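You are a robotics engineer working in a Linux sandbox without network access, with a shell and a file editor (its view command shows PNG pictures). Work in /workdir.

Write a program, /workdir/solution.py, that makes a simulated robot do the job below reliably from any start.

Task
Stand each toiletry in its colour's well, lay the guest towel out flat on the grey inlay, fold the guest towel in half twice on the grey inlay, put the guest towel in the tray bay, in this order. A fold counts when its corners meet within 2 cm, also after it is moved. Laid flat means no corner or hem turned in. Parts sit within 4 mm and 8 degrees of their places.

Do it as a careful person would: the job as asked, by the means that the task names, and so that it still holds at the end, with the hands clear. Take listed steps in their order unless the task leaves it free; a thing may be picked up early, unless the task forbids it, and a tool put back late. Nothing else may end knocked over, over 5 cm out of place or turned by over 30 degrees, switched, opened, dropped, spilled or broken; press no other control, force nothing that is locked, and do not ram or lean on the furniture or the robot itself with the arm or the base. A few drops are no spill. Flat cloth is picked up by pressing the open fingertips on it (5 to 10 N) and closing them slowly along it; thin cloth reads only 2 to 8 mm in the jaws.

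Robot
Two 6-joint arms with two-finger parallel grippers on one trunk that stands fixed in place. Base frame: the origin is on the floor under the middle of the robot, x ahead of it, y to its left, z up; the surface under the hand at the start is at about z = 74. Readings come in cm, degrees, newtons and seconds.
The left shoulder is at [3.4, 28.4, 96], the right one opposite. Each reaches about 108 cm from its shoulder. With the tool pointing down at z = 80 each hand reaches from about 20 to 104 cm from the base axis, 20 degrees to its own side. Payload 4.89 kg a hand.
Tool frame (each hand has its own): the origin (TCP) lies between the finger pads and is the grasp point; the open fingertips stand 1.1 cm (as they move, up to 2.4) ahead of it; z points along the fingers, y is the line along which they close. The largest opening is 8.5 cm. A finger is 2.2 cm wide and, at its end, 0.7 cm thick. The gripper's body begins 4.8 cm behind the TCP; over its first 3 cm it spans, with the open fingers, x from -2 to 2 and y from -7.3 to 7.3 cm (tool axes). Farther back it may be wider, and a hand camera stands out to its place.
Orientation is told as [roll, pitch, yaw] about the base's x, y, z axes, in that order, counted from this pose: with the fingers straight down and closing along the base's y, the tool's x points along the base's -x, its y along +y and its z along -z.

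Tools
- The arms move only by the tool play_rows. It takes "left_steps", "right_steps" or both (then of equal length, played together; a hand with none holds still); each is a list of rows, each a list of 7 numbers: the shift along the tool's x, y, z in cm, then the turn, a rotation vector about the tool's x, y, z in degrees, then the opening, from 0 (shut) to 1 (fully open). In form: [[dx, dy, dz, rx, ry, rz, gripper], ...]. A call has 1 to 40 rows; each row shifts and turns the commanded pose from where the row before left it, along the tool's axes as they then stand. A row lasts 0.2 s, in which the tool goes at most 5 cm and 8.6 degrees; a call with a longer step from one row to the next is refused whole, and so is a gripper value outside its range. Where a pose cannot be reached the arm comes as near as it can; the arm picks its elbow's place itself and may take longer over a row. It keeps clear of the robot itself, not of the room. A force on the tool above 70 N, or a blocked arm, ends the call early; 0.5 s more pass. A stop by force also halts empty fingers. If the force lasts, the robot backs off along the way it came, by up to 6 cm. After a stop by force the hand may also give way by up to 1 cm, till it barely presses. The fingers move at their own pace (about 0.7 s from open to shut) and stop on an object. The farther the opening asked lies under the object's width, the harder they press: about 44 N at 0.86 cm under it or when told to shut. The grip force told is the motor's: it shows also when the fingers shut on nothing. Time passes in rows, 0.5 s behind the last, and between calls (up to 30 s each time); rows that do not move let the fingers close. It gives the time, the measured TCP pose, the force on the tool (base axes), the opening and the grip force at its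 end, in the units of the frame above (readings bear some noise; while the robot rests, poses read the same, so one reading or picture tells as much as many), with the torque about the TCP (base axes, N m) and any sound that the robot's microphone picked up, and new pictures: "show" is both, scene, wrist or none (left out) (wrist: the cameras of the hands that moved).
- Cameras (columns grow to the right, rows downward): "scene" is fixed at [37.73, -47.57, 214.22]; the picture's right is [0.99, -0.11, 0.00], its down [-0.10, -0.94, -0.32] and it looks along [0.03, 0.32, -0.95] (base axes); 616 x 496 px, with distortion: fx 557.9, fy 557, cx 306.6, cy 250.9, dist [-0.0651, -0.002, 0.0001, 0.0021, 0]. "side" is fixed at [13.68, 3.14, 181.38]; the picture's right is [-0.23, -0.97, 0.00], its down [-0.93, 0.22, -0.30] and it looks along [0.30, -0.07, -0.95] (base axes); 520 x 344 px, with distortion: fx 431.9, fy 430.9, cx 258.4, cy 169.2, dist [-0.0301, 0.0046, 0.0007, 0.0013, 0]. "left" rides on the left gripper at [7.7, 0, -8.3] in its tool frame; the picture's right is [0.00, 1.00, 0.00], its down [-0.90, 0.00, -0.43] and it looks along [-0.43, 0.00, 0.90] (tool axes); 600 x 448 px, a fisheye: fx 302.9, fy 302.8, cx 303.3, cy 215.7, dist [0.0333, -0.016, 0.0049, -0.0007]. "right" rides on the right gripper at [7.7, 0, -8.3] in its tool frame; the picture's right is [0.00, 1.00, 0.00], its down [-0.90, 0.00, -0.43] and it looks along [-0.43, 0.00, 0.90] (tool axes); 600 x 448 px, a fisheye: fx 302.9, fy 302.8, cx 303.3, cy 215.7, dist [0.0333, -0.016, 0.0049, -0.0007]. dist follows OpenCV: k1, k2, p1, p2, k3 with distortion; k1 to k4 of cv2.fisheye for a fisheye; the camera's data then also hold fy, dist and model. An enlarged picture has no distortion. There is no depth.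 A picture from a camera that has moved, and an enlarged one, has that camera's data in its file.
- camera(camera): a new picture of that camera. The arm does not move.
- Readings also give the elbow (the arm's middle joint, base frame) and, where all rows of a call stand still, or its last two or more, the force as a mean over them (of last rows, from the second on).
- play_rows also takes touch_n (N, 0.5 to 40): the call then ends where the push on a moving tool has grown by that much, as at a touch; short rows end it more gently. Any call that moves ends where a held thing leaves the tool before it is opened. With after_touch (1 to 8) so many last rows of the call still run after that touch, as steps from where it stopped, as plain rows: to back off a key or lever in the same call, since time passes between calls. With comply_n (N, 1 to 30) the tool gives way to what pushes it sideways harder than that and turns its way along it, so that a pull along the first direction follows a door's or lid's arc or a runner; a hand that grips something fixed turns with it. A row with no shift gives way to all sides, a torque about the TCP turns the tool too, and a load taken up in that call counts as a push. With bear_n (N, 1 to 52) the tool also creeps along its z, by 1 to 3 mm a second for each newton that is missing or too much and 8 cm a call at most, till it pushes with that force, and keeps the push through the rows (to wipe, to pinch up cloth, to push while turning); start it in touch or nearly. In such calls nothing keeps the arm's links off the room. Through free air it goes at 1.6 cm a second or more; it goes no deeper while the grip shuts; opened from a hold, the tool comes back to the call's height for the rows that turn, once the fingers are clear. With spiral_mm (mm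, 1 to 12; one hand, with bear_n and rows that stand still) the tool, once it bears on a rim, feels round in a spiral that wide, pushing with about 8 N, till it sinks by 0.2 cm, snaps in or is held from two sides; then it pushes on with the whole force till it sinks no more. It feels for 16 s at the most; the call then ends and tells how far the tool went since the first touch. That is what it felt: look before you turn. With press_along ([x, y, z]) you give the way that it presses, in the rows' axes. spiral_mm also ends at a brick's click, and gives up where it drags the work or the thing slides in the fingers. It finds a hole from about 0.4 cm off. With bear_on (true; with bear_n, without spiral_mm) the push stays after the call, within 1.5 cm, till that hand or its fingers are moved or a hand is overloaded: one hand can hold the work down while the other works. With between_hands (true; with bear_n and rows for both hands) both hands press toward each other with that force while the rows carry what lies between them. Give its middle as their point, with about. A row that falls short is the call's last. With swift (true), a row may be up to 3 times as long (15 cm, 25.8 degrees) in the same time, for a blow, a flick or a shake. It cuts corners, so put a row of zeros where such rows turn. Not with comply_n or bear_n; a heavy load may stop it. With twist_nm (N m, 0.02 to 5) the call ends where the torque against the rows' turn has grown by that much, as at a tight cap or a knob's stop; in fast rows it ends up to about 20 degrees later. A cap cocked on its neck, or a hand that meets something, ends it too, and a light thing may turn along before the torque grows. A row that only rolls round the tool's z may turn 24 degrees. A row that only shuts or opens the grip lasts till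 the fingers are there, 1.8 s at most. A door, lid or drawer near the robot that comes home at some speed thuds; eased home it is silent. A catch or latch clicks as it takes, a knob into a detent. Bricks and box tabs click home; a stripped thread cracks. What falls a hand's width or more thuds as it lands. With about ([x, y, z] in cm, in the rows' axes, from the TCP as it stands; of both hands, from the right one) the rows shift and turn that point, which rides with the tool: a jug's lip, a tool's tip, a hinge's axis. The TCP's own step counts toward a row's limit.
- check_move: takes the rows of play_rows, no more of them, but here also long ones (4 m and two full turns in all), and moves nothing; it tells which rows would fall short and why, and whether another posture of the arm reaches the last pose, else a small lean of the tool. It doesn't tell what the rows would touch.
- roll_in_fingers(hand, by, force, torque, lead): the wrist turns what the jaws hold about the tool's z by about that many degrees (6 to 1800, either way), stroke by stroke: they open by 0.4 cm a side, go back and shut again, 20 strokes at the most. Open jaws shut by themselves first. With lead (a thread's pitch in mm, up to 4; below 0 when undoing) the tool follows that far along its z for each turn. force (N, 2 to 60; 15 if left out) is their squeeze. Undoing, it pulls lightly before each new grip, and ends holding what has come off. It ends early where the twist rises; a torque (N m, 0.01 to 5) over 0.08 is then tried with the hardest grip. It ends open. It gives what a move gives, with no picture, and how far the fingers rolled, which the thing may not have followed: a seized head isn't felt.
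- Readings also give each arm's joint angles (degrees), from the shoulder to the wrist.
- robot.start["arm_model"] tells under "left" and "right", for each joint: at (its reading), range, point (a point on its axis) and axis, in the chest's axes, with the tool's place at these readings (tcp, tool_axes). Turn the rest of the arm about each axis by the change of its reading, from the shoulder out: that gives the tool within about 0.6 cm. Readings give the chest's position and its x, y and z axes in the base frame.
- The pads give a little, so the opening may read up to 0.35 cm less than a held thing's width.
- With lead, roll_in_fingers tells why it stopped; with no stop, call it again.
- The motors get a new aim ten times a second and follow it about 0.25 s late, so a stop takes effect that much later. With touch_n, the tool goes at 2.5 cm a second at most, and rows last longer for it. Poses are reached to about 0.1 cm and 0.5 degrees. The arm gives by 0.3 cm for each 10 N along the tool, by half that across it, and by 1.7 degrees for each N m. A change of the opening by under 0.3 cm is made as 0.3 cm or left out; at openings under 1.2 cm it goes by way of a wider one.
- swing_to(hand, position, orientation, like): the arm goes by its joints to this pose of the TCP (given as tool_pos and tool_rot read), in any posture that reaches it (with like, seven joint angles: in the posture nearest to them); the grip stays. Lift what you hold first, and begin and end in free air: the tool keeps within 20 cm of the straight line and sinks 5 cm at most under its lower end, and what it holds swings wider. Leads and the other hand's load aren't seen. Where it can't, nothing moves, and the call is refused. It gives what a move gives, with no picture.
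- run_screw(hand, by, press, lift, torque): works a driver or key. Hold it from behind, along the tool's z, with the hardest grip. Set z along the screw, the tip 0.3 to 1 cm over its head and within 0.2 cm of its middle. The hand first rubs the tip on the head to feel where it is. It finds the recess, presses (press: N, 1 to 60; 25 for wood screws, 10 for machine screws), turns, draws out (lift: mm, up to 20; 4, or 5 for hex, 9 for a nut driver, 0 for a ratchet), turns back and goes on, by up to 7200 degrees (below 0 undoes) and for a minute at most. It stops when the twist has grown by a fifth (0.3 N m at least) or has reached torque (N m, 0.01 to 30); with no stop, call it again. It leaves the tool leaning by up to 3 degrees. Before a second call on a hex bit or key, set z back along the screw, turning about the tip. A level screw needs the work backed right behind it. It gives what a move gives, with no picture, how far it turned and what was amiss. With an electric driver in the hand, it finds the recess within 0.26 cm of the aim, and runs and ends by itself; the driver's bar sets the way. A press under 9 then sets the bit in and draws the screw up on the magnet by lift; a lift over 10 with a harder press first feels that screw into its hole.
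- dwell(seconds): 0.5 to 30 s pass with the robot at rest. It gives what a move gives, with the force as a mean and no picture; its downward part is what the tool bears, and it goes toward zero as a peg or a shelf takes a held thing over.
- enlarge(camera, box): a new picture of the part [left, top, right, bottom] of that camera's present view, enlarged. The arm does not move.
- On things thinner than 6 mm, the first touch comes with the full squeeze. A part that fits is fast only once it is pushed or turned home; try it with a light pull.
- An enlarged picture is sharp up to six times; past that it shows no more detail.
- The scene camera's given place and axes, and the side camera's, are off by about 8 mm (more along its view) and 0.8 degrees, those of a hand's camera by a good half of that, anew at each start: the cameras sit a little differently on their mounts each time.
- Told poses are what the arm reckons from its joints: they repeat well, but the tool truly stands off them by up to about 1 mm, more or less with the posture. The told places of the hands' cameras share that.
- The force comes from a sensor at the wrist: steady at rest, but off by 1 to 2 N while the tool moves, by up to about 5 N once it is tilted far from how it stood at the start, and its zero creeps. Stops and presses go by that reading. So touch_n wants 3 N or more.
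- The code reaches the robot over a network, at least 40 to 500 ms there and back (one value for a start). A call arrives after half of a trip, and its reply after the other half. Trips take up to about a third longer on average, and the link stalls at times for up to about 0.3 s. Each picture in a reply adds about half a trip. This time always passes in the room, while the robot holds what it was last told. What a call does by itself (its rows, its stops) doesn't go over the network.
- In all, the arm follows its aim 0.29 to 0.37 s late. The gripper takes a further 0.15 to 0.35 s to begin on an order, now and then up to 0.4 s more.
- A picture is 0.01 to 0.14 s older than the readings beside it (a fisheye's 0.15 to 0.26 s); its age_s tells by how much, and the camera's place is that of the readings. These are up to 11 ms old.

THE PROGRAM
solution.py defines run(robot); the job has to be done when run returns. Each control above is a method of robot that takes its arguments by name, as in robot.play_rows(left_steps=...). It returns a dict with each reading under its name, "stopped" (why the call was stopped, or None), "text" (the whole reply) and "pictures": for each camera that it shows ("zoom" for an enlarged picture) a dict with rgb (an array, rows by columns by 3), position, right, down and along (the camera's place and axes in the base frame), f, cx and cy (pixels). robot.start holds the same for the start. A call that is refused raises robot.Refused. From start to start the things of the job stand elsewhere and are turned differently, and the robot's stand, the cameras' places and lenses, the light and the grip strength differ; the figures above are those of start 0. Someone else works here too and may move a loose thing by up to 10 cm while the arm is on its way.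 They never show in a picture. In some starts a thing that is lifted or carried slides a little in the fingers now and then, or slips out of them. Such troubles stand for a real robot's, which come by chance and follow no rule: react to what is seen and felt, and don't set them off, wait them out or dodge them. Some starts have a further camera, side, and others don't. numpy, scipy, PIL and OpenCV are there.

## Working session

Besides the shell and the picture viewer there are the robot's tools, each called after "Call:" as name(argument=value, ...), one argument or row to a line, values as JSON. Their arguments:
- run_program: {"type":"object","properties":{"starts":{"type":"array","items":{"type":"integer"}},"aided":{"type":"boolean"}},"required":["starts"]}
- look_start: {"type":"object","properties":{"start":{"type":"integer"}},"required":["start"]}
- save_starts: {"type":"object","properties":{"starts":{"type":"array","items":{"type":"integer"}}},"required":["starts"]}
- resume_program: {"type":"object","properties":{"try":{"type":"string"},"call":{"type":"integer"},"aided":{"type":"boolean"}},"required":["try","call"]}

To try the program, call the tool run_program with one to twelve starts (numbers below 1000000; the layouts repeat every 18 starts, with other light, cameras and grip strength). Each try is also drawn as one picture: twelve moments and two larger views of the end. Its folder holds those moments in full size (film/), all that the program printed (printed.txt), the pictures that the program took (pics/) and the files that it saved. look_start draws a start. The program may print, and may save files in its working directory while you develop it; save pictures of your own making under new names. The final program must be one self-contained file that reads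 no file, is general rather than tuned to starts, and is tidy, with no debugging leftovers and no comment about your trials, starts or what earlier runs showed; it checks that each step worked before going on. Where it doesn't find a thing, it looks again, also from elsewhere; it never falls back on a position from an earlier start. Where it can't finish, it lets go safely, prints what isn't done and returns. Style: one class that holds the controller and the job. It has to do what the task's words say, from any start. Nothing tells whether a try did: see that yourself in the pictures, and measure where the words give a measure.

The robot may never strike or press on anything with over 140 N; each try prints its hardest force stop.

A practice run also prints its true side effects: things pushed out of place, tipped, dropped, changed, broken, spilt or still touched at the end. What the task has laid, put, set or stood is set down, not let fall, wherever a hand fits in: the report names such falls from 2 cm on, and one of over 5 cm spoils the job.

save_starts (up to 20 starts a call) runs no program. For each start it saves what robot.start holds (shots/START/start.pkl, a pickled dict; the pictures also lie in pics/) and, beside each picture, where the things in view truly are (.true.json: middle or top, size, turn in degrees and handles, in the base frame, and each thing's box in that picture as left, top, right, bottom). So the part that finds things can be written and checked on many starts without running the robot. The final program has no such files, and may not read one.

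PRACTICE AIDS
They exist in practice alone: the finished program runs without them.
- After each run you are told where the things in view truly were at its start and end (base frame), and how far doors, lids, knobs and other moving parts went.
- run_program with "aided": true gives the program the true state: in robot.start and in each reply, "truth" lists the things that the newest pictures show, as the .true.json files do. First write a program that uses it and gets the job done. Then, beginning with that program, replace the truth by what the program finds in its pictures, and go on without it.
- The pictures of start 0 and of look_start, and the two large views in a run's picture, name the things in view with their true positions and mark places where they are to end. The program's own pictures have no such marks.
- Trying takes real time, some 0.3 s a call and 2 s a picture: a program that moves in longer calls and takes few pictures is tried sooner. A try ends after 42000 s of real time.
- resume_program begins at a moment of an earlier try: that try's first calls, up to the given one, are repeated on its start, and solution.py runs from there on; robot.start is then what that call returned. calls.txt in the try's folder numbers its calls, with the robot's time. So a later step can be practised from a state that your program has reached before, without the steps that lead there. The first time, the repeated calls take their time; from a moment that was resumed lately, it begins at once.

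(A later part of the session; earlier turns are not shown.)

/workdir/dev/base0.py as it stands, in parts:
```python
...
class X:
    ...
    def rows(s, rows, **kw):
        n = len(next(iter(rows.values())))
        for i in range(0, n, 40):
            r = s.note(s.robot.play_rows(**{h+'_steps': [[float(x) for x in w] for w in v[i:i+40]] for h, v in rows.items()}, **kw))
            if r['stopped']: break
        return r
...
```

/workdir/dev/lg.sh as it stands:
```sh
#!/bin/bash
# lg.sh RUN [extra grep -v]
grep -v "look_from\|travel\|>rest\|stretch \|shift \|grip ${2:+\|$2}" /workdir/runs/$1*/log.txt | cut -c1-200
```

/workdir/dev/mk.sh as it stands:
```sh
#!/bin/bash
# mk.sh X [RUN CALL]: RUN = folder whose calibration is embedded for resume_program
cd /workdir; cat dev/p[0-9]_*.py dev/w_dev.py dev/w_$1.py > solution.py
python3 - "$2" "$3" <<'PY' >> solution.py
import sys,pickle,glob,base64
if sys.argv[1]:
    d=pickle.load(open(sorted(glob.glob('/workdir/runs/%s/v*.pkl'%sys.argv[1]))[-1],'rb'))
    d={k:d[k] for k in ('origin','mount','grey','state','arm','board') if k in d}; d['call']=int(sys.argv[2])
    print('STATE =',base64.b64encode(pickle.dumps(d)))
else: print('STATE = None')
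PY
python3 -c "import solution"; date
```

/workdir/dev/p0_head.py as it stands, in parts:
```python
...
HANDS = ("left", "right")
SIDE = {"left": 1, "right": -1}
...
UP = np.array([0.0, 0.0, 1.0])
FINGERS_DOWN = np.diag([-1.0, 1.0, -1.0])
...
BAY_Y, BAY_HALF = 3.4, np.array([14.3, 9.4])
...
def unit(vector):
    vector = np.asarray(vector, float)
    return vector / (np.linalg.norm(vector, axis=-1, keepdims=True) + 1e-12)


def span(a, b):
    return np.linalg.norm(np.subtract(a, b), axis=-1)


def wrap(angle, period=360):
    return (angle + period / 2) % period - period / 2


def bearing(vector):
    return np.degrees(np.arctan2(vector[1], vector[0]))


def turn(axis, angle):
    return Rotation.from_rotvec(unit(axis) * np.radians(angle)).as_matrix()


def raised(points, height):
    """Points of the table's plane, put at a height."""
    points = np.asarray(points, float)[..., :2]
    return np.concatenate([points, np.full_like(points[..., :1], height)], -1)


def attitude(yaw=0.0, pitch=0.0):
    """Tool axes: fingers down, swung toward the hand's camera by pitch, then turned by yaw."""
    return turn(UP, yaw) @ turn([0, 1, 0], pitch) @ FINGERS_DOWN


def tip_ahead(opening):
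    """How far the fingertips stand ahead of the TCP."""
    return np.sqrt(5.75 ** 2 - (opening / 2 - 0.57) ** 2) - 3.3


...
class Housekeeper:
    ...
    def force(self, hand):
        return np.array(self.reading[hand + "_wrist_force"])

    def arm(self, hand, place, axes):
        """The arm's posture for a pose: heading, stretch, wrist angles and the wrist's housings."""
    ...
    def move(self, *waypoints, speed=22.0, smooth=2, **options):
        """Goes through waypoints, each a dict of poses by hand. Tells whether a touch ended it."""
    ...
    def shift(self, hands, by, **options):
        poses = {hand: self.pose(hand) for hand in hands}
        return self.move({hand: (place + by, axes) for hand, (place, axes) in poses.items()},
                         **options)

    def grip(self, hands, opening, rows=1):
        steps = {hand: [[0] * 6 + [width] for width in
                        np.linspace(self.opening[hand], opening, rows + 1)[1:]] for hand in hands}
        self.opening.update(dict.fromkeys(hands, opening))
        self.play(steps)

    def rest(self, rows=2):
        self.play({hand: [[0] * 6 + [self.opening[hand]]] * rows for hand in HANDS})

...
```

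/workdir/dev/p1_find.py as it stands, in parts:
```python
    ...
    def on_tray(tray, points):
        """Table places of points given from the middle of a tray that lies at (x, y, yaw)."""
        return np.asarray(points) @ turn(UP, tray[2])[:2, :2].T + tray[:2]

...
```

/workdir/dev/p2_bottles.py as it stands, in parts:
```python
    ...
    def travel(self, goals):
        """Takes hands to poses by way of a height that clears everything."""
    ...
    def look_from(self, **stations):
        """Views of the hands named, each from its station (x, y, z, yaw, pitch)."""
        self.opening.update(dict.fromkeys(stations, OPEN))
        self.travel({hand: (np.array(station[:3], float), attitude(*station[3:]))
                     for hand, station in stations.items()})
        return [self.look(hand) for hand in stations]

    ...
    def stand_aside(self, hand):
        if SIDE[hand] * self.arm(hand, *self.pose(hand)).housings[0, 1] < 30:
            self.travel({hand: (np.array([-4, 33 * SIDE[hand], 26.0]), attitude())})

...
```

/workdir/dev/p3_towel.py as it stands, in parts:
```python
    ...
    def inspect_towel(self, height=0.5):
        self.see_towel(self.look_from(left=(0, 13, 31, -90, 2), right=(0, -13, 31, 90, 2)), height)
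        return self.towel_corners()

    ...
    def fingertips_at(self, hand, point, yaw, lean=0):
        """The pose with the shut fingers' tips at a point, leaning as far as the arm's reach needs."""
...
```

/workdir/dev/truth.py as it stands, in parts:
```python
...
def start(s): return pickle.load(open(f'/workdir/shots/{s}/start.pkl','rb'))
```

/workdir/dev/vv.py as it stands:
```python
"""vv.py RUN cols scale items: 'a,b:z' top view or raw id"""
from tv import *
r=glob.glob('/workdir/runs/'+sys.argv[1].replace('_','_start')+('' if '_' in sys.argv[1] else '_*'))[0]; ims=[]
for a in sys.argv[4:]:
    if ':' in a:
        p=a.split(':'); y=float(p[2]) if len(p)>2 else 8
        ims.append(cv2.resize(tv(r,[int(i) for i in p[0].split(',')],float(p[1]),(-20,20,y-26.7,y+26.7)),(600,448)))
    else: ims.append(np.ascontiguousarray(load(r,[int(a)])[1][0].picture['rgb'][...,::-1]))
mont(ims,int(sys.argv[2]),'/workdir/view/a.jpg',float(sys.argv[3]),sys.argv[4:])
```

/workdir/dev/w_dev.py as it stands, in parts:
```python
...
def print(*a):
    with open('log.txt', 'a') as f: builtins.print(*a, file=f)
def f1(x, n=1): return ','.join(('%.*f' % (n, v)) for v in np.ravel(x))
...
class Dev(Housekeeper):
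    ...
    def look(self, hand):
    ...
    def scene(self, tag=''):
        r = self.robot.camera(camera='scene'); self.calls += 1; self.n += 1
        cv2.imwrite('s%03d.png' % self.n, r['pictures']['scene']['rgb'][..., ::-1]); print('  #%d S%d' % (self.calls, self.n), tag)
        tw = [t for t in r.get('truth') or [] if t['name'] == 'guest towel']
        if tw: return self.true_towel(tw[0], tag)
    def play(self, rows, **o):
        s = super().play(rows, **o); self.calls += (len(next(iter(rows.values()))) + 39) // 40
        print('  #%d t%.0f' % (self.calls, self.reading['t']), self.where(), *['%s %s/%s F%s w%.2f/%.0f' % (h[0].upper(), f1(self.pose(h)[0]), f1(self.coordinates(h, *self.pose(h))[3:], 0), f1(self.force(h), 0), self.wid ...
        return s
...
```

View /workdir/view/a.jpg

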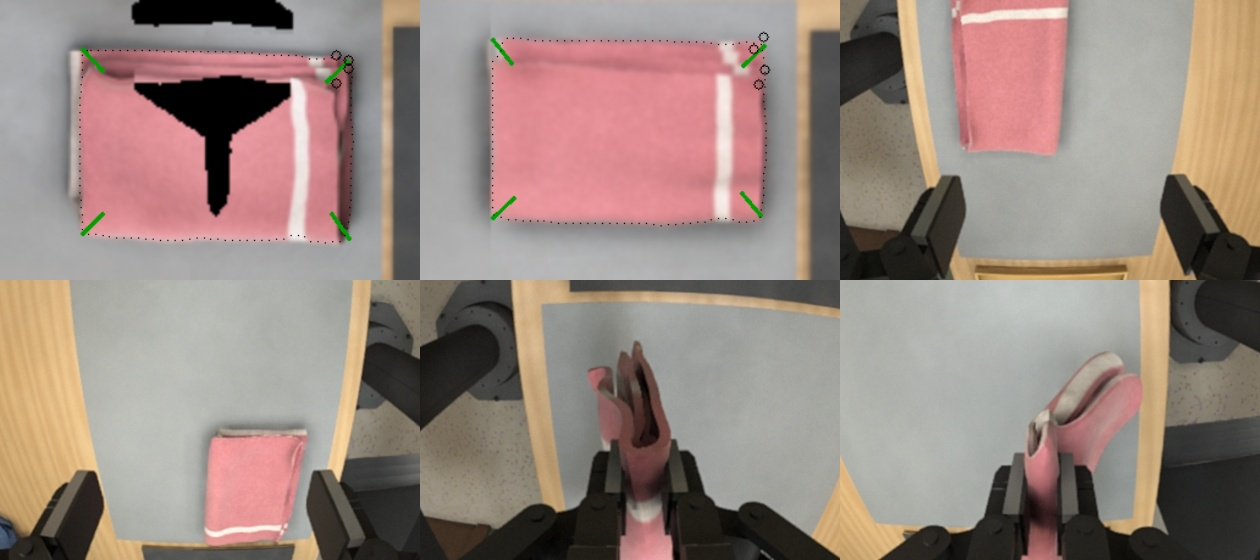

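View /workdir/start0/pics/000_scene.png

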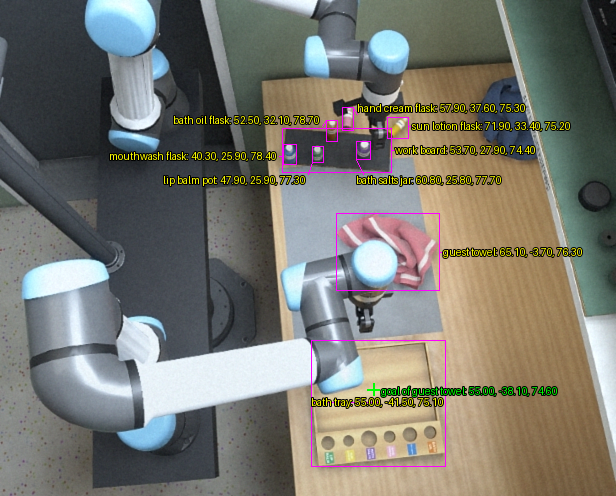

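```bash
cd /workdir/dev && cat > lib_g.py <<'EOF'
def quad(h, z=.5):
    C = h.inspect_towel(z)
    return {k: max(C, key=lambda c: c.tip @ v) for k, v in dict(NL=[-1, 1], NR=[-1, -1], FL=[1, 1], FR=[1, -1]).items()}
def cpose(h, hand, point, inward, yaw, lean):
    """fingers point toward inward by lean; closing along inward; yaw nearest to the given"""
    y = yaw + wrap(bearing(inward) - 90 - yaw, 180)
    base = turn(np.cross(raised(inward, 0), UP), lean) @ attitude(y)
    across = turn(UP, h.arm(hand, point, FINGERS_DOWN).heading)[:, 1]
    for angle in range(0, 45, 3):
        axes = turn(across, -angle) @ base
        place = point - tip_ahead(0) * axes[:, 2]
        if h.arm(hand, place, axes).stretch < 80: break
    return place, axes
def scoop(h, G, op, lean, th, press=10, end=0.):
    """G: hand -> (inner finger xy, inward, yaw)"""
    c, s = np.cos(np.radians(lean)), np.sin(np.radians(lean))
    h.opening.update(dict.fromkeys(G, op)); goals, rows = {}, {}
    for k, (p, w, yaw) in G.items():
        z = max(th - op / 2 * s, (op / 2 + .7) * s) + 1.0
        goals[k] = cpose(h, k, raised(p - w * op / 2 * c, z), w, yaw, lean); A = goals[k][1]
        d = raised(w * c, -s) * (op - end) / 10 @ A
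        rows[k] = [[0] * 6 + [op]] * 8 + [[*d, 0, 0, 0, x] for x in np.linspace(op, end, 6)[1:]] + [[0] * 7] * 4
    h.travel(goals); h.opening.update(dict.fromkeys(G, 0))
    o = dict(press_along=list(-A[2])) if len(G) == 1 else {}
    h.play(rows, bear_n=press, **o)
def fold(h, src, dst, yaws, d, op, d2, z, off=(0, 0), a=0, b=0, press=10, arc=.33, th=.6, insets=(1.3, 1.3), rel=2.5):
    u, v = (unit(c['left'].tip - c['right'].tip) for c in (src, dst))
    m0, m1 = ((c['left'].tip + c['right'].tip) / 2 for c in (src, dst))
    w0, w1 = (unit(m1 - m0 - e * (e @ (m1 - m0))) for e in (u, v))
    G = {k: (src[k].tip - SIDE[k] * i * u + d * w0, w0, yaws[k]) for k, i in zip(HANDS, insets)}
    E = {k: m1 + off + ((G[k][0] - m0) @ u) * v - d2 * w1 for k in HANDS}
    scoop(h, G, op, a, th, press); h.scene('pinched'); L = span(m0, m1) - 2 * d
    def wp(s, zz, on=0): return {k: cpose(h, k, raised(G[k][0] + s * (E[k] - G[k][0]) + on * w1, zz), unit(w0 + s * (w1 - w0)), yaws[k], a - s * (a + b)) for k in HANDS}
    h.move(wp(.1, L * .12 + .5), wp(.3, L * arc * .82), wp(.5, L * arc), wp(.7, L * arc * .82), wp(.92, z + L * .05), wp(1, z), speed=12, smooth=3); print('E', *[f1(e) for e in E.values()]); h.scene('held'); h.look('left'); h.look('right')
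    h.grip(HANDS, rel, rows=2)
    h.move(wp(1, z + 1.2, 2), wp(1, z + 6, 5), speed=6); h.scene('free')
def nudge(h, k, p, by, z):
    h.opening[k] = 0
    h.travel({k: h.fingertips_at(k, raised(p, z + 2), 0)})
    h.move({k: h.fingertips_at(k, raised(p, z), 0)}, speed=3); h.rest(); print('F', h.force(k))
    h.move({k: h.fingertips_at(k, raised(np.add(p, by), z), 0)}, speed=2)
    h.shift([k], 4 * UP); h.scene('nudged %s by %s z%s' % (p, by, z))
def carry(h, Q, a, b, d, op, lean, press=12, end=1.0, back=0):
    m = (Q[a].tip + Q[b].tip) / 2; u = unit(Q[a].tip - Q[b].tip); w = h.map_points[h.towel].mean(0) - m; w = unit(w - u * (u @ w)); k = 'right'
    L = 2 * (h.map_points[h.towel].mean(0) - m) @ w - d
    h.stand_aside('left'); print('CARRY', a, b, d, op, lean)
    scoop(h, {k: (m + d * w, w, 60)}, op, lean, 2.6, press, end); h.scene('pinched')
    def wp(s, z, l): return {k: cpose(h, k, raised(m + (d + s) * w, z), w, 60, l)}
    h.move(wp(2, 6, lean), wp(L * .6, L + 6, 0), speed=10, smooth=4); h.scene('hang'); h.look_from(left=(m[0] + 4 * w[0], m[1] + 26, 16, -90, -35))
    h.move(wp(L - 3, L + 1, 0), wp(L - 5, L - 3, 0), wp(1 - back, 4, lean), wp(-back, 1.8, lean), speed=10, smooth=3); h.scene('laid')
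    h.grip([k], op, rows=3); h.move(wp(-back - 3, 4, lean), wp(-back - 4, 9, lean), speed=6)
EOF
cat lib_g.py > w_g.py; cat >> w_g.py <<'EOF'
def main(h):
    h.scene('start')
    nudge(h, 'left', (-10, 18.5), (0, 1), 1.0)
    nudge(h, 'left', (14, 20), (0, -1), 0.8)
    Q = quad(h, .9)
    fold(h, dict(left=Q['FL'], right=Q['FR']), dict(left=Q['NL'], right=Q['NR']), dict(left=-90, right=90), 3.0, 4.4, 3, 2.4, a=10, b=35, th=1.2, insets=(2, 1.3))
    Q = quad(h, 1.5)
    carry(h, Q, 'FL', 'FR', 3.5, 5, 25)
    Q = quad(h, 1.5)
    carry(h, Q, 'FL', 'FR', 3.5, 5, 10)
    Q = quad(h, 1.5)
    carry(h, Q, 'NR', 'FR', 2.8, 5.5, 20)
    Q = quad(h, 1.5)
EOF
./mk.sh g 022_start12 327
```

```text
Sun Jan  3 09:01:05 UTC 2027
```

Call:
resume_program(
  try="022_start12",
  call=327,
  aided=true,
)

```text
start 12: the program ran to its end; ended at 839 s after 36 calls; force stops 0; side effects: bt towel is still touched; picture: runs/024_start12/film.png
truly, at the start (base frame, cm): bath oil flask middle [66.5, 25.1, 78.7], turned -90.0 degrees; mouthwash flask middle [51.7, 21.4, 78.4], turned -152.0 degrees; hand cream flask middle [59.8, 16.6, 75.3], turned -180.0 degrees; bath salts jar middle [63.5, 30.2, 77.7], turned -176.0 degrees; sun lotion flask middle [79.5, 31.4, 75.2], turned -93.0 degrees; lip balm pot middle [48.6, 30.3, 77.3], turned -82.0 degrees; guest towel middle [57.5, -6.3, 76.4], its own corners [[53.6, -6.6, 74.3], [66.1, -13.9, 74.3], [69.0, -1.7, 74.3], [41.6, -5.1, 74.3]], 26% lying open; grey inlay top [61.0, -6.0, 74.0], turned -90.0 degrees; tray bay top [60.0, -43.1, 74.6], turned -90.0 degrees; work board middle [60.0, 25.5, 74.4], turned -90.0 degrees; bath tray middle [60.0, -46.5, 75.1], turned -90.0 degrees; letter box door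 of flat 8 middle [44.2, -69.6, 100.7], turned to 0.0 degrees (shut 0.0, open 88.0); letter flap of flat 8 middle [44.2, -69.6, 104.0], turned to -0.0 degrees (shut 0.0, open 80.0); letter box door of flat 7 middle [71.2, -69.6, 100.7], turned to 0.0 degrees (shut 0.0, open 88.0); letter flap of flat 7 middle [71.2, -69.6, 104.0], turned to -0.0 degrees (shut 0.0, open 80.0); letter box door of flat 6 middle [44.2, -69.6, 113.2], turned to 0.0 degrees (shut 0.0, open 88.0)
truly, at the end (base frame, cm): bath oil flask middle [72.2, -55.1, 78.4], turned 165.0 degrees; mouthwash flask middle [67.4, -55.1, 78.1], turned 148.0 degrees; hand cream flask middle [62.5, -55.1, 78.0], turned 161.0 degrees; bath salts jar middle [57.5, -55.1, 77.4], turned 64.0 degrees; sun lotion flask middle [52.7, -55.1, 78.2], turned -41.0 degrees; lip balm pot middle [47.8, -55.1, 77.0], turned 158.0 degrees; guest towel middle [52.7, 5.2, 84.8], its own corners [[57.4, 11.4, 75.3], [53.4, 11.6, 74.8], [54.3, 12.7, 77.6], [51.9, 13.1, 79.3]], 11% lying open; grey inlay top [61.0, -6.0, 74.0], turned -90.0 degrees; tray bay top [60.0, -43.1, 74.6], turned -90.0 degrees; work board middle [60.0, 25.5, 74.4], turned -90.0 degrees
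truly, parts that move: letter box door of flat 8 turns from 0 (shut) to 88 (open) degrees: 0 at the start, 0 to 0 on the way, 0 at the end; letter flap of flat 8 turns from 0 (shut) to 80 (open) degrees: -0 at the start, -0 to -0 on the way, -0 at the end; letter box door of flat 7 turns from 0 (shut) to 88 (open) degrees: 0 at the start, 0 to 0 on the way, 0 at the end; letter flap of flat 7 turns from 0 (shut) to 80 (open) degrees: -0 at the start, -0 to -0 on the way, -0 at the end; letter box door of flat 6 turns from 0 (shut) to 88 (open) degrees: 0 at the start, 0 to 0 on the way, 0 at the end
.py", line 165, in require
    raise RuntimeError(complaint)
RuntimeError: stopped in row 7 (left hand): the arm was blocked (forearm on something outside); the commanded pose is now the measured one

None fails 0 real 196
```

```bash
cd /workdir/dev && ./lg.sh 024 " S[0-9]* \|File\|^    " ; tail -22 ../runs/024*/log.txt | grep "#" | cut -c1-250; python3 vv.py 024 3 0.6 7 8 10,11:1.5
```

```text
TRUE start -11.9,22.4,0.3 | -12.1,21.3,1.2 | 16.4,22.9,1.7 | 17.7,22.2,0.3 top 1.8 open 0.5 
  #330 t773  L -9.9,18.5,3.4/-0,0,0 F-1,-1,1 w0.00/28 
  #331 t775 rest L -10.0,18.5,3.4/-0,0,0 F-1,-1,1 w0.00/28 R 0.1,-13.2,31.1/-2,-0,90 F1,0,-0 w8.51/0 
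F [-1.1 -0.6  1.2]
  #332 t776  L -10.0,19.5,3.4/-0,0,0 F-1,-1,1 w0.00/28 
TRUE nudged (-10, 18.5) by (0, 1) z1.0 -11.9,22.7,0.3 | -12.1,21.8,1.2 | 16.4,22.9,1.7 | 17.7,22.2,0.3 top 1.9 open 0.5 
  #336 t783  L 14.0,20.0,3.3/-0,0,0 F-1,-1,1 w0.00/28 
  #337 t784 rest L 14.0,20.1,3.3/-0,0,0 F-1,-1,1 w0.00/29 R 0.1,-13.1,31.1/-2,-0,90 F1,1,0 w8.51/0 
F [-1.1 -0.9  0.9]
  #338 t786  L 13.9,19.0,3.2/-0,-0,0 F-1,0,2 w0.00/28 
TRUE nudged (14, 20) by (0, -1) z0.8 -11.9,22.7,0.3 | -12.1,21.8,1.2 | 16.5,22.5,1.6 | 17.7,21.9,0.3 top 1.9 open 0.5 
TRUE  -11.9,22.7,0.3 | -12.1,21.8,1.2 | 16.5,22.5,1.6 | 17.7,21.9,0.3 top 1.9 open 0.5 
SEEN area 661 -12.6,0.4 42 f0.3 s0.0 | 17.7,1.5 138 f0.2 s0.0 | 17.4,22.6 -136 f0.8 s0.8 | -11.8,22.9 -47 f0.4 s-0.9
  #345 t803  L 14.7,20.5,2.9/-0,10,-89 F3,-0,10 w0.67/21 R 15.1,2.8,2.8/0,10,91 F3,1,9 w0.67/17 
TRUE pinched -11.5,22.5,0.3 | -11.8,21.6,1.2 | 14.2,22.5,2.0 | 14.5,21.3,0.5 top 2.7 open 0.46 
  #347 t808  L -10.4,20.2,4.0/-1,-35,-92 F-2,-2,1 w0.48/35 R -11.2,2.2,4.0/-1,-35,88 F1,-1,3 w0.64/16 
E -8.9,20.1 -9.6,2.2
TRUE held -12.3,22.6,0.3 | -12.6,21.6,1.2 | -9.7,22.1,3.2 | -8.7,21.0,2.1 top 3.8 open 0.26 
  #349 V8 left 
TRUE  -12.3,22.6,0.3 | -12.6,21.6,1.2 | -9.7,22.1,3.2 | -8.7,21.0,2.1 top 3.8 open 0.26 
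  #350 V9 right 
  #352 t814  L -15.3,20.3,10.4/-2,-35,-92 F-2,-1,-1 w2.49/0 R -15.9,2.5,10.4/-1,-35,88 F0,-1,2 w2.52/0 
TRUE free -12.2,22.6,0.3 | -12.6,21.7,1.0 | -10.9,22.3,1.5 | -10.3,21.2,2.8 top 3.9 open 0.27 
TRUE  -12.2,22.6,0.3 | -12.6,21.7,1.0 | -10.9,22.3,1.5 | -10.3,21.2,2.8 top 3.9 open 0.27 
SEEN area 345 -13.8,-0.1 36 f1.1 s0.0 | 0.8,-0.4 131 f0.4 s0.0 | 2.7,21.7 -137 f0.2 s0.9 | -12.0,22.5 -48 f0.4 s-0.8
CARRY FL FR 3.5 5 25
  #359 t832  R -0.0,10.9,2.8/2,25,85 F4,1,12 w1.20/35 
TRUE pinched -12.2,22.6,0.3 | -12.6,21.7,1.0 | -10.8,22.3,1.5 | -10.2,21.2,2.8 top 4.2 open 0.25 
  #361 t836  R -8.5,11.5,18.7/-0,0,85 F1,0,-0 w1.04/29 
TRUE hang -3.1,17.0,1.3 | -7.2,17.6,0.8 | -6.3,18.6,3.7 | -8.8,19.2,5.3 top 19.2 open 0.11 
Traceback (most recent call last):
RuntimeError: stopped in row 7 (left hand): the arm was blocked (forearm on something outside); the commanded pose is now the measured one
Traceback (most recent call last):
  File "/workdir/dev/vv.py", line 8, in <module>
    else: ims.append(np.ascontiguousarray(load(r,[int(a)])[1][0].picture['rgb'][...,::-1]))
                                          ~~~~^^^^^^^^^^^^
  File "/workdir/dev/off.py", line 10, in load
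    d=pickle.load(open(f'{run}/v{i:03d}.pkl','rb'))
                  ~~~~^^^^^^^^^^^^^^^^^^^^^^^^^^^^
FileNotFoundError: [Errno 2] No such file or directory: '/workdir/runs/024_start12/v007.pkl'
```

View /workdir/view/a.jpg

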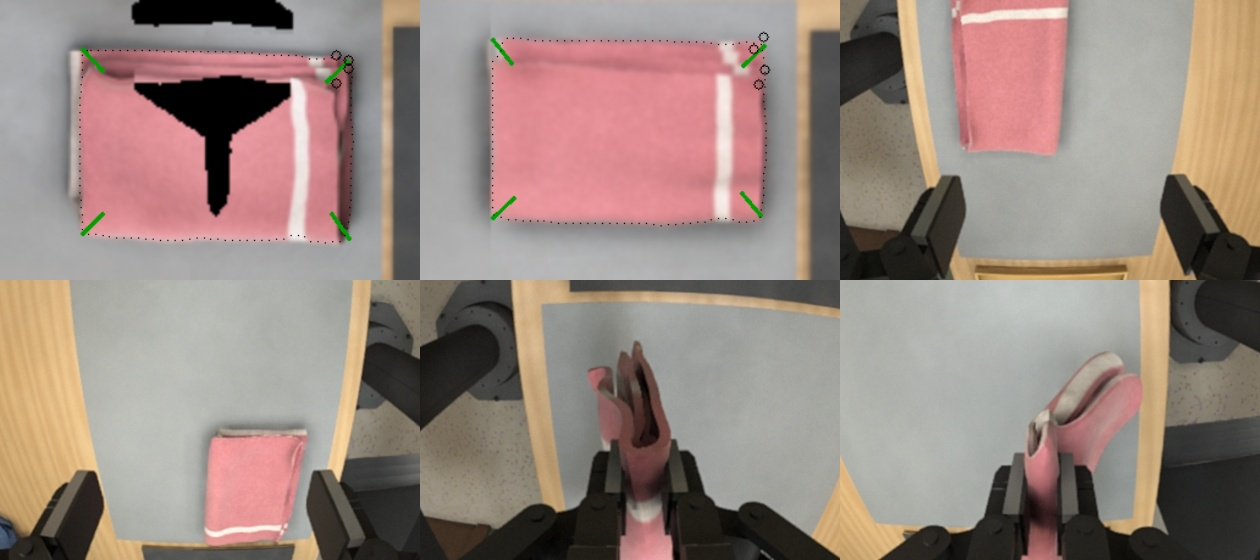

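```bash
cd /workdir/dev; python3 vv.py 024 3 0.75 8 9 11,12:1.5
```

```text
(no output)
```

View /workdir/view/a.jpg

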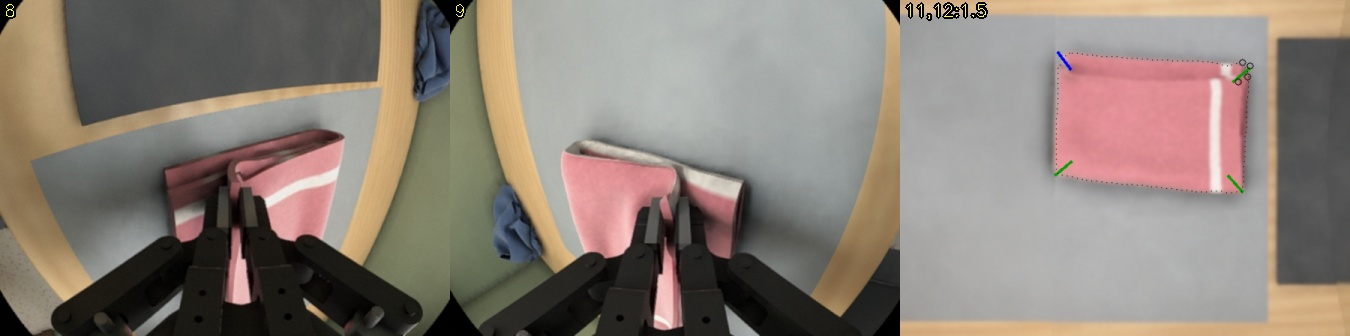

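```bash
cd /workdir/dev && cat >> lib_g.py <<'EOF'
def carry(h, Q, d, op, lean, tobay, press=12, end=1.0, inset=3.5, lean2=None):
    a, b = Q['FL'].tip, Q['FR'].tip; m = (a + b) / 2; u = unit(a - b); w = np.array([-u[1], u[0]]); half = span(a, b) / 2 - inset
    W = 2 * (h.map_points[h.towel].mean(0) - m) @ w; L = W - d; lean2 = lean if lean2 is None else lean2
    print('CARRY', d, op, lean, 'W', W)
    scoop(h, {k: (m + d * w + SIDE[k] * half * u, w, -90) for k in HANDS}, op, lean, 2.6, press, end); h.scene('pinched')
    def wp(m, w, s, z, l): return {k: cpose(h, k, raised(m + (d + s) * w + SIDE[k] * half * np.array([w[1], -w[0]]), z), w, -45, l) for k in HANDS}
    h.move(wp(m, w, 2, 6, lean), wp(m, w, L * .6, L + 8, lean), speed=10, smooth=4); h.scene('hang')
    if tobay:
        w1 = np.array([0, -1.]); m1 = h.on_tray(h.tray, [0, BAY_Y + W / 2])
        h.move(*[wp(m + s * (m1 - m), turn(UP, s * wrap(bearing(w1) - bearing(w)))[:2, :2] @ w, L * (.6 + .4 * s), L + 8, lean) for s in np.linspace(0, 1, 7)[1:]], speed=12, smooth=4); h.scene('over'); m, w = m1, w1
    h.move(wp(m, w, L, L + 6, lean), wp(m, w, L - 4, L - 1, lean), wp(m, w, 1, 4.5, lean2), wp(m, w, 0, 1.8 + .6 * tobay, lean2), speed=8, smooth=3); h.scene('laid')
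    h.grip(HANDS, op, rows=3); h.move(wp(m, w, -1.5, 5, lean2), wp(m, w, -3, 10, lean2), speed=6)
EOF
cat lib_g.py > w_g.py; cat >> w_g.py <<'EOF'
def main(h):
    print(h.robot.start['arm_model']['right']['range'])
    Q = quad(h, 1.5)
    carry(h, Q, 3.5, 5, 25, False, inset=2.8)
    Q = quad(h, 1.5)
    carry(h, Q, 3.5, 5, 25, True, inset=2.8)
    h.stand_aside('left'); h.look_from(right=(-1, -38, 25, 0, 20))
EOF
./mk.sh g 024_start12 352
```

```text
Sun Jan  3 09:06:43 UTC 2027
```

Call:
resume_program(
  try="024_start12",
  call=352,
  aided=true,
)

```text
start 12: the program ran to its end; ended at 896 s after 29 calls; force stops 0; side effects: none; picture: runs/025_start12/film.png
truly, at the start (base frame, cm): bath oil flask middle [66.5, 25.1, 78.7], turned -90.0 degrees; mouthwash flask middle [51.7, 21.4, 78.4], turned -152.0 degrees; hand cream flask middle [59.8, 16.6, 75.3], turned -180.0 degrees; bath salts jar middle [63.5, 30.2, 77.7], turned -176.0 degrees; sun lotion flask middle [79.5, 31.4, 75.2], turned -93.0 degrees; lip balm pot middle [48.6, 30.3, 77.3], turned -82.0 degrees; guest towel middle [57.5, -6.3, 76.4], its own corners [[53.6, -6.6, 74.3], [66.1, -13.9, 74.3], [69.0, -1.7, 74.3], [41.6, -5.1, 74.3]], 26% lying open; grey inlay top [61.0, -6.0, 74.0], turned -90.0 degrees; tray bay top [60.0, -43.1, 74.6], turned -90.0 degrees; work board middle [60.0, 25.5, 74.4], turned -90.0 degrees; bath tray middle [60.0, -46.5, 75.1], turned -90.0 degrees; letter box door of flat 8 middle [44.2, -69.6, 100.7], turned to 0.0 degrees (shut 0.0, open 88.0); letter flap of flat 8 middle [44.2, -69.6, 104.0], turned to -0.0 degrees (shut 0.0, open 80.0); letter box door of flat 7 middle [71.2, -69.6, 100.7], turned to 0.0 degrees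 (shut 0.0, open 88.0); letter flap of flat 7 middle [71.2, -69.6, 104.0], turned to -0.0 degrees (shut 0.0, open 80.0); letter box door of flat 6 middle [44.2, -69.6, 113.2], turned to 0.0 degrees (shut 0.0, open 88.0)
truly, at the end (base frame, cm): bath oil flask middle [72.2, -55.1, 78.4], turned 165.0 degrees; mouthwash flask middle [67.4, -55.1, 78.1], turned 148.0 degrees; hand cream flask middle [62.5, -55.1, 78.0], turned 161.0 degrees; bath salts jar middle [57.5, -55.1, 77.4], turned 64.0 degrees; sun lotion flask middle [52.7, -55.1, 78.2], turned -41.0 degrees; lip balm pot middle [47.8, -55.1, 77.0], turned 158.0 degrees; guest towel middle [65.2, -43.3, 77.1], its own corners [[55.8, -37.3, 74.9], [55.9, -41.3, 74.9], [56.4, -41.2, 75.4], [56.8, -42.1, 75.3]], 19% lying open; grey inlay top [61.0, -6.0, 74.0], turned -90.0 degrees; tray bay top [60.0, -43.1, 74.6], turned -90.0 degrees; bath tray middle [60.0, -46.5, 75.1], turned -90.0 degrees; work board middle [60.0, 25.5, 74.4], turned -90.0 degrees; letter box lock of flat 7 middle [61.2, -71.0, 99.0], turned to 0.0 degrees (shut 0.0, open 90.0); letter box door of flat 7 middle [71.2, -69.6, 100.7], turned to 0.0 degrees (shut 0.0, open 88.0); letter flap of flat 7 middle [71.2, -69.6, 104.0], turned to -0.0 degrees (shut 0.0, open 80.0); letter box door of flat 8 middle [44.2, -69.6, 100.7], turned to 0.0 degrees (shut 0.0, open 88.0); letter flap of flat 8 middle [44.2, -69.6, 104.0], turned to -0.0 degrees (shut 0.0, open 80.0)
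truly, parts that move: letter box door of flat 8 turns from 0 (shut) to 88 (open) degrees: 0 at the start, 0 to 0 on the way, 0 at the end; letter flap of flat 8 turns from 0 (shut) to 80 (open) degrees: -0 at the start, -0 to -0 on the way, -0 at the end; letter box door of flat 7 turns from 0 (shut) to 88 (open) degrees: 0 at the start, 0 to 0 on the way, 0 at the end; letter flap of flat 7 turns from 0 (shut) to 80 (open) degrees: -0 at the start, -0 to -0 on the way, -0 at the end; letter box door of flat 6 turns from 0 (shut) to 88 (open) degrees: 0 at the start, 0 to 0 on the way, 0 at the end; letter box lock of flat 8 turns from 0 (shut) to 90 (open) degrees: 0 at the start, 0 to 0 on the way, 0 at the end; letter box lock of flat 7 turns from 0 (shut) to 90 (open) degrees: 0 at the start, 0 to 0 on the way, 0 at the end
None fails 0 real 401
```

```bash
cd /workdir/dev && sed -i 's/look_from\\|travel/ S[0-9]* \\|File\\|^    \\|look_from\\|travel/' lg.sh && ./lg.sh 025
```

```text
[[-170.0, 170.0], [-95.0, 112.0], [0.0, 0.0], [2.0, 164.0], [-66.0, 273.0], [-170.0, 170.0], [-175.0, 175.0]]
TRUE  -12.2,22.6,0.3 | -12.6,21.7,1.0 | -10.9,22.3,1.5 | -10.3,21.2,2.8 top 3.9 open 0.27 
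SEEN area 344 -14.0,-0.1 35 f1.3 s0.0 | 0.8,-0.3 128 f0.4 s0.0 | 2.7,21.8 -136 f0.2 s0.9 | -12.0,22.6 -48 f0.4 s-0.8
CARRY 3.5 5 25 W 14.498561694730393
  #357 t833  L -0.2,19.2,3.0/2,25,-95 F2,1,13 w1.15/31 R -1.5,2.9,2.9/3,25,-95 F3,2,12 w1.23/32 
TRUE pinched -12.2,22.8,0.3 | -12.6,21.9,1.0 | -10.8,22.6,1.5 | -10.0,21.6,2.7 top 4.2 open 0.23 
  #359 t837  L -6.8,19.9,20.8/2,25,-95 F-0,-2,0 w1.01/27 R -8.2,3.3,20.7/2,25,-95 F0,4,-1 w1.12/26 
TRUE hang -5.5,22.2,5.1 | -6.8,21.3,5.1 | -8.1,22.0,8.2 | -10.2,21.8,10.5 top 21.7 open 0.09 
  #361 t842  L 0.0,19.2,4.2/2,25,-95 F-1,-1,8 w1.04/27 R -1.5,2.8,4.1/2,25,-95 F-0,4,2 w1.12/27 
TRUE laid -9.2,22.6,0.3 | -10.3,21.8,0.8 | -9.4,22.1,1.4 | -9.6,22.2,2.5 top 5.3 open 0.21 
  #364 t848  L 2.9,19.1,11.8/2,25,-95 F-0,0,1 w5.04/0 R 1.6,2.5,12.2/2,25,-95 F-0,1,-1 w5.01/0 
TRUE  -9.3,22.6,0.3 | -10.3,21.8,0.8 | -9.4,22.1,1.5 | -9.5,22.1,2.6 top 3.6 open 0.26 
SEEN area 341 -12.8,-0.4 43 f0.4 s0.0 | 1.5,-0.4 125 f0.7 s0.0 | 4.2,21.4 -142 f0.5 s0.9 | -9.7,22.6 -51 f0.7 s-0.9
CARRY 3.5 5 25 W 14.048672058928553
  #369 t870  L 1.4,19.0,3.1/3,25,-97 F2,-1,11 w1.01/30 R -0.5,2.7,3.0/3,24,-97 F3,2,11 w0.95/33 
TRUE pinched -9.6,22.6,0.3 | -10.6,21.8,0.8 | -9.8,22.1,1.5 | -9.4,22.2,2.6 top 3.8 open 0.23 
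  #371 t874  L -5.1,19.6,20.2/3,25,-97 F0,0,1 w0.87/26 R -7.1,3.4,20.2/3,25,-97 F0,2,-1 w0.87/30 
TRUE hang -6.1,23.0,5.7 | -8.4,21.2,3.7 | -8.1,21.9,6.7 | -8.7,22.3,8.7 top 20.7 open 0.09 
  #373 t880  L -12.1,-25.9,20.8/-22,11,-27 F4,-2,-0 w0.84/25 R 2.5,-34.2,20.7/-23,10,-24 F-5,3,-2 w0.84/30  left hand out of reach, approached as far as the arm can: row 24 (row 24: the arm would meet
TRUE over -15.5,-25.6,6.3 | -14.5,-28.6,4.0 | -14.9,-28.0,7.1 | -15.5,-28.5,9.1 top 21.2 open 0.09 
  #375 t882  L -11.7,-27.3,20.7/-24,10,-25 F10,-6,-1 w0.87/25 R 3.2,-35.7,20.4/-23,9,-20 F-11,6,-1 w0.84/30  left hand out of reach, approached as far as the arm can: row 3 (row 3: the arm would meet 
TRUE laid -15.1,-27.3,6.0 | -13.9,-30.0,3.8 | -14.2,-29.5,6.9 | -14.9,-30.2,8.9 top 20.9 open 0.09 
  #378 t887  L -11.9,-27.6,19.1/-23,9,-22 F-2,0,0 w4.96/0 R 3.6,-35.6,19.6/-23,8,-18 F-0,-0,-1 w5.07/0  right hand out of reach, approached as far as the arm can: row 2 (row 2: the arm would meet the 
TRUE  -5.1,-31.3,0.9 | -5.0,-35.3,0.9 | -4.5,-35.2,1.4 | -4.1,-36.1,1.3 top 6.8 open 0.19 
```

```bash
cd /workdir/dev && python3 - <<'EOF'
s=open('lib_g.py').read()
s=s.replace("def cpose(h, hand, point, inward, yaw, lean):","def cpose(h, hand, point, inward, yaw, lean, splay=0):")
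s=s.replace("lean) @ attitude(y)","lean) @ turn(raised(inward, 0), SIDE[hand] * splay) @ attitude(y)")
s=s.replace("press=10, end=0.):","press=10, end=0., splay=0):").replace("w, yaw, lean); A =","w, yaw, lean, splay); A =")
s=s[:s.index("def nudge")]+'''
def carry(h, Q, d, op, lean, tobay, press=12, end=1.0, inset=2.8, lean2=None, splay=13, more=1):
    a, b = Q['FL'].tip, Q['FR'].tip; m = (a + b) / 2; u = unit(a - b); w = np.array([-u[1], u[0]]); half = span(a, b) / 2 - inset
    W = 2 * (h.map_points[h.towel].mean(0) - m) @ w; L = W - d; lean2 = lean if lean2 is None else lean2
    print('CARRY', d, op, lean, 'W', W)
    scoop(h, {k: (m + d * w + SIDE[k] * half * u, w, -90) for k in HANDS}, op, lean, 2.6, press, end, splay); h.scene('pinched')
    def wp(m, w, s, z, l): return {k: cpose(h, k, raised(m + (d + s) * w + SIDE[k] * half * np.array([w[1], -w[0]]), z), w, -45, l, splay) for k in HANDS}
    h.move(wp(m, w, 2, 6, lean), wp(m, w, L * .6, L + 8, lean), speed=10, smooth=4); h.scene('hang')
    if tobay:
        w1 = np.array([0, -1.]); m1 = h.on_tray(h.tray, [0, BAY_Y + W / 2])
        h.move(*[wp(m + s * (m1 - m), turn(UP, s * wrap(bearing(w1) - bearing(w)))[:2, :2] @ w, L * (.6 + .4 * s), L + 8, lean) for s in np.linspace(0, 1, 7)[1:]], speed=12, smooth=4); h.scene('over'); m, w = m1, w1
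    z = .6 * tobay
    h.move(wp(m, w, L + more, L + 6 + z, lean), wp(m, w, L - 4 + more, L - 1 + z, lean), wp(m, w, 1, 4.5 + z, lean2), wp(m, w, 0, 2.2 + z, lean2), speed=8, smooth=3); h.scene('laid')
    h.grip(HANDS, op, rows=3); h.move(wp(m, w, -1.5, 5.5, lean2), wp(m, w, -3, 10, lean2), speed=6)
'''
open('lib_g.py','w').write(s)
EOF
cat lib_g.py > w_g.py; cat >> w_g.py <<'EOF'
def main(h):
    Q = quad(h)
    fold(h, dict(left=Q['NR'], right=Q['FR']), dict(left=Q['NL'], right=Q['FL']), dict(left=0, right=0), 2.8, 3.9, 2.3, 1.5, off=(-.8, 0), a=5, b=35)
    Q = quad(h, .9)
    fold(h, dict(left=Q['FL'], right=Q['FR']), dict(left=Q['NL'], right=Q['NR']), dict(left=-90, right=90), 3.2, 4.6, 2, 2.4, a=10, b=35, th=1.2, insets=(2, 1.3))
    Q = quad(h, 1.5)
    carry(h, Q, 3.5, 5, 25, True)
    h.stand_aside('left'); h.look_from(right=(-1, -38, 25, 0, 20))
EOF
./mk.sh g 015_start12 314
```

```text
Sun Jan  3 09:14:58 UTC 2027
```

Call:
resume_program(
  try="015_start12",
  call=314,
  aided=true,
)

```text
start 12: the program ran to its end; ended at 761 s after 12 calls; force stops 0; side effects: bt towel is still touched; picture: runs/026_start12/film.png
truly, at the start (base frame, cm): bath oil flask middle [66.5, 25.1, 78.7], turned -90.0 degrees; mouthwash flask middle [51.7, 21.4, 78.4], turned -152.0 degrees; hand cream flask middle [59.8, 16.6, 75.3], turned -180.0 degrees; bath salts jar middle [63.5, 30.2, 77.7], turned -176.0 degrees; sun lotion flask middle [79.5, 31.4, 75.2], turned -93.0 degrees; lip balm pot middle [48.6, 30.3, 77.3], turned -82.0 degrees; guest towel middle [57.5, -6.3, 76.4], its own corners [[53.6, -6.6, 74.3], [66.1, -13.9, 74.3], [69.0, -1.7, 74.3], [41.6, -5.1, 74.3]], 26% lying open; grey inlay top [61.0, -6.0, 74.0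], turned -90.0 degrees; tray bay top [60.0, -43.1, 74.6], turned -90.0 degrees; work board middle [60.0, 25.5, 74.4], turned -90.0 degrees; bath tray middle [60.0, -46.5, 75.1], turned -90.0 degrees; letter box door of flat 8 middle [44.2, -69.6, 100.7], turned to 0.0 degrees (shut 0.0, open 88.0); letter flap of flat 8 middle [44.2, -69.6, 104.0], turned to -0.0 degrees (shut 0.0, open 80.0); letter box door of flat 7 middle [71.2, -69.6, 100.7], turned to 0.0 degrees (shut 0.0, open 88.0); letter flap of flat 7 middle [71.2, -69.6, 104.0], turned to -0.0 degrees (shut 0.0, open 80.0); letter box door of flat 6 middle [44.2, -69.6, 113.2], turned to 0.0 degrees (shut 0.0, open 88.0)
truly, at the end (base frame, cm): bath oil flask middle [72.2, -55.1, 78.4], turned 165.0 degrees; mouthwash flask middle [67.4, -55.1, 78.1], turned 148.0 degrees; hand cream flask middle [62.5, -55.1, 78.0], turned 161.0 degrees; bath salts jar middle [57.5, -55.1, 77.4], turned 64.0 degrees; sun lotion flask middle [52.7, -55.1, 78.2], turned -41.0 degrees; lip balm pot middle [47.8, -55.1, 77.0], turned 158.0 degrees; guest towel middle [63.6, 6.2, 74.6], its own corners [[48.6, 17.6, 74.3], [48.8, 15.8, 75.0], [77.4, 16.7, 75.5], [78.2, 18.1, 74.5]], 52% lying open; grey inlay top [61.0, -6.0, 74.0], turned -90.0 degrees; tray bay top [60.0, -43.1, 74.6], turned -90.0 degrees; work board middle [60.0, 25.5, 74.4], turned -90.0 degrees; blue shorts middle [109.7, 28.4, 78.1], its own corners (two of the hem, then the upper outer ends) [[103.9, 30.4, 74.2], [105.0, 19.0, 74.1], [115.4, 18.4, 74.2], [117.5, 31.2, 75.8]], the middle of its top edge [111.1, 22.3, 74.1], 15% lying open
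truly, parts that move: letter box door of flat 8 turns from 0 (shut) to 88 (open) degrees: 0 at the start, 0 to 0 on the way, 0 at the end; letter flap of flat 8 turns from 0 (shut) to 80 (open) degrees: -0 at the start, -0 to -0 on the way, -0 at the end; letter box door of flat 7 turns from 0 (shut) to 88 (open) degrees: 0 at the start, 0 to 0 on the way, 0 at the end; letter flap of flat 7 turns from 0 (shut) to 80 (open) degrees: -0 at the start, -0 to -0 on the way, -0 at the end; letter box door of flat 6 turns from 0 (shut) to 88 (open) degrees: 0 at the start, 0 to 0 on the way, 0 at the end
.py", line 165, in require
    raise RuntimeError(complaint)
RuntimeError: stopped in row 4 (left hand): the arm was blocked (forearm on something outside); the commanded pose is now the measured one

None fails 0 real 81
```

```bash
cd /workdir/dev && ./lg.sh 026; ls ../runs/026*/v*
```

```text
TRUE  -12.1,22.4,0.3 | -12.0,-22.5,0.3 | 17.6,-22.4,0.5 | 17.5,22.2,0.5 top 0.9 open 1.0 
SEEN area 1347 -11.9,-22.4 45 f0.3 s0.9 | 17.6,-22.4 136 f0.2 s-0.9 | 17.4,22.0 -137 f0.3 s0.9 | -12.0,22.4 -45 f0.2 s-0.9
  #319 t749  L -10.4,-19.8,2.6/5,-0,0 F0,-4,11 w0.31/13 R 16.3,-19.7,2.6/5,0,-0 F1,-2,10 w0.48/35 
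TRUE pinched -12.2,22.0,0.3 | -10.8,-19.8,1.8 | 17.0,-19.7,0.3 | 17.4,22.0,0.5 top 2.0 open 0.98 
  #321 t755  L -11.6,21.5,3.3/-35,1,-1 F-0,1,-0 w0.28/12 R 14.4,20.7,3.4/-24,-18,-7 F0,-3,4 w0.39/35 
E -11.6,20.1 15.3,19.7
TRUE held -12.4,22.8,0.3 | -12.0,21.0,2.6 | 15.7,19.7,1.6 | 17.2,23.7,0.5 top 2.6 open 0.51 
  #323 V5 left 
TRUE  -12.4,22.8,0.3 | -12.0,21.0,2.6 | 15.7,19.7,1.6 | 17.2,23.7,0.5 top 2.6 open 0.51 
  #324 V6 right 
  #326 t761  L -11.6,23.0,4.3/-35,1,-1 F-1,1,-0 w2.49/0 R 14.5,22.2,4.3/-21,-22,-9 F0,-1,0 w2.52/0 stopped in row 4 (left hand): the arm was blocked (forearm on something outside); the comm
Traceback (most recent call last):
RuntimeError: stopped in row 4 (left hand): the arm was blocked (forearm on something outside); the commanded pose is now the measured one

../runs/026_start12/v001.pkl
../runs/026_start12/v002.pkl
../runs/026_start12/v005.pkl
../runs/026_start12/v006.pkl
```

```bash
cd /workdir/dev && python3 - <<'EOF'
s=open('lib_g.py').read()
s=s.replace("wp(.1, L * .12 + .5), wp(.3, L * arc * .82), wp(.5, L * arc), wp(.7, L * arc * .82), wp(.92, z + L * .05), wp(1, z)","wp(.1, L * .1 + .8), wp(.45, L * arc + 1), wp(.6, L * arc + 1), wp(.97, z + 2.5), wp(1, z)")
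open('lib_g.py','w').write(s)
EOF
cat lib_g.py > w_g.py; cat >> w_g.py <<'EOF'
def main(h):
    Q = quad(h)
    fold(h, dict(left=Q['NR'], right=Q['FR']), dict(left=Q['NL'], right=Q['FL']), dict(left=0, right=0), 2.8, 3.9, 2.2, 1.6, off=(-.8, 0), a=0, b=0, arc=.42)
    Q = quad(h, .9)
    fold(h, dict(left=Q['FL'], right=Q['FR']), dict(left=Q['NL'], right=Q['NR']), dict(left=-90, right=90), 3.2, 4.6, 2.2, 2.6, a=10, b=25, th=1.2, insets=(2, 1.3), arc=.42)
    Q = quad(h, 1.5)
    carry(h, Q, 3.5, 5, 25, True)
    h.stand_aside('left'); h.look_from(right=(-1, -38, 25, 0, 20))
EOF
./mk.sh g 015_start12 314
```

```text
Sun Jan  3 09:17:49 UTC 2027
```

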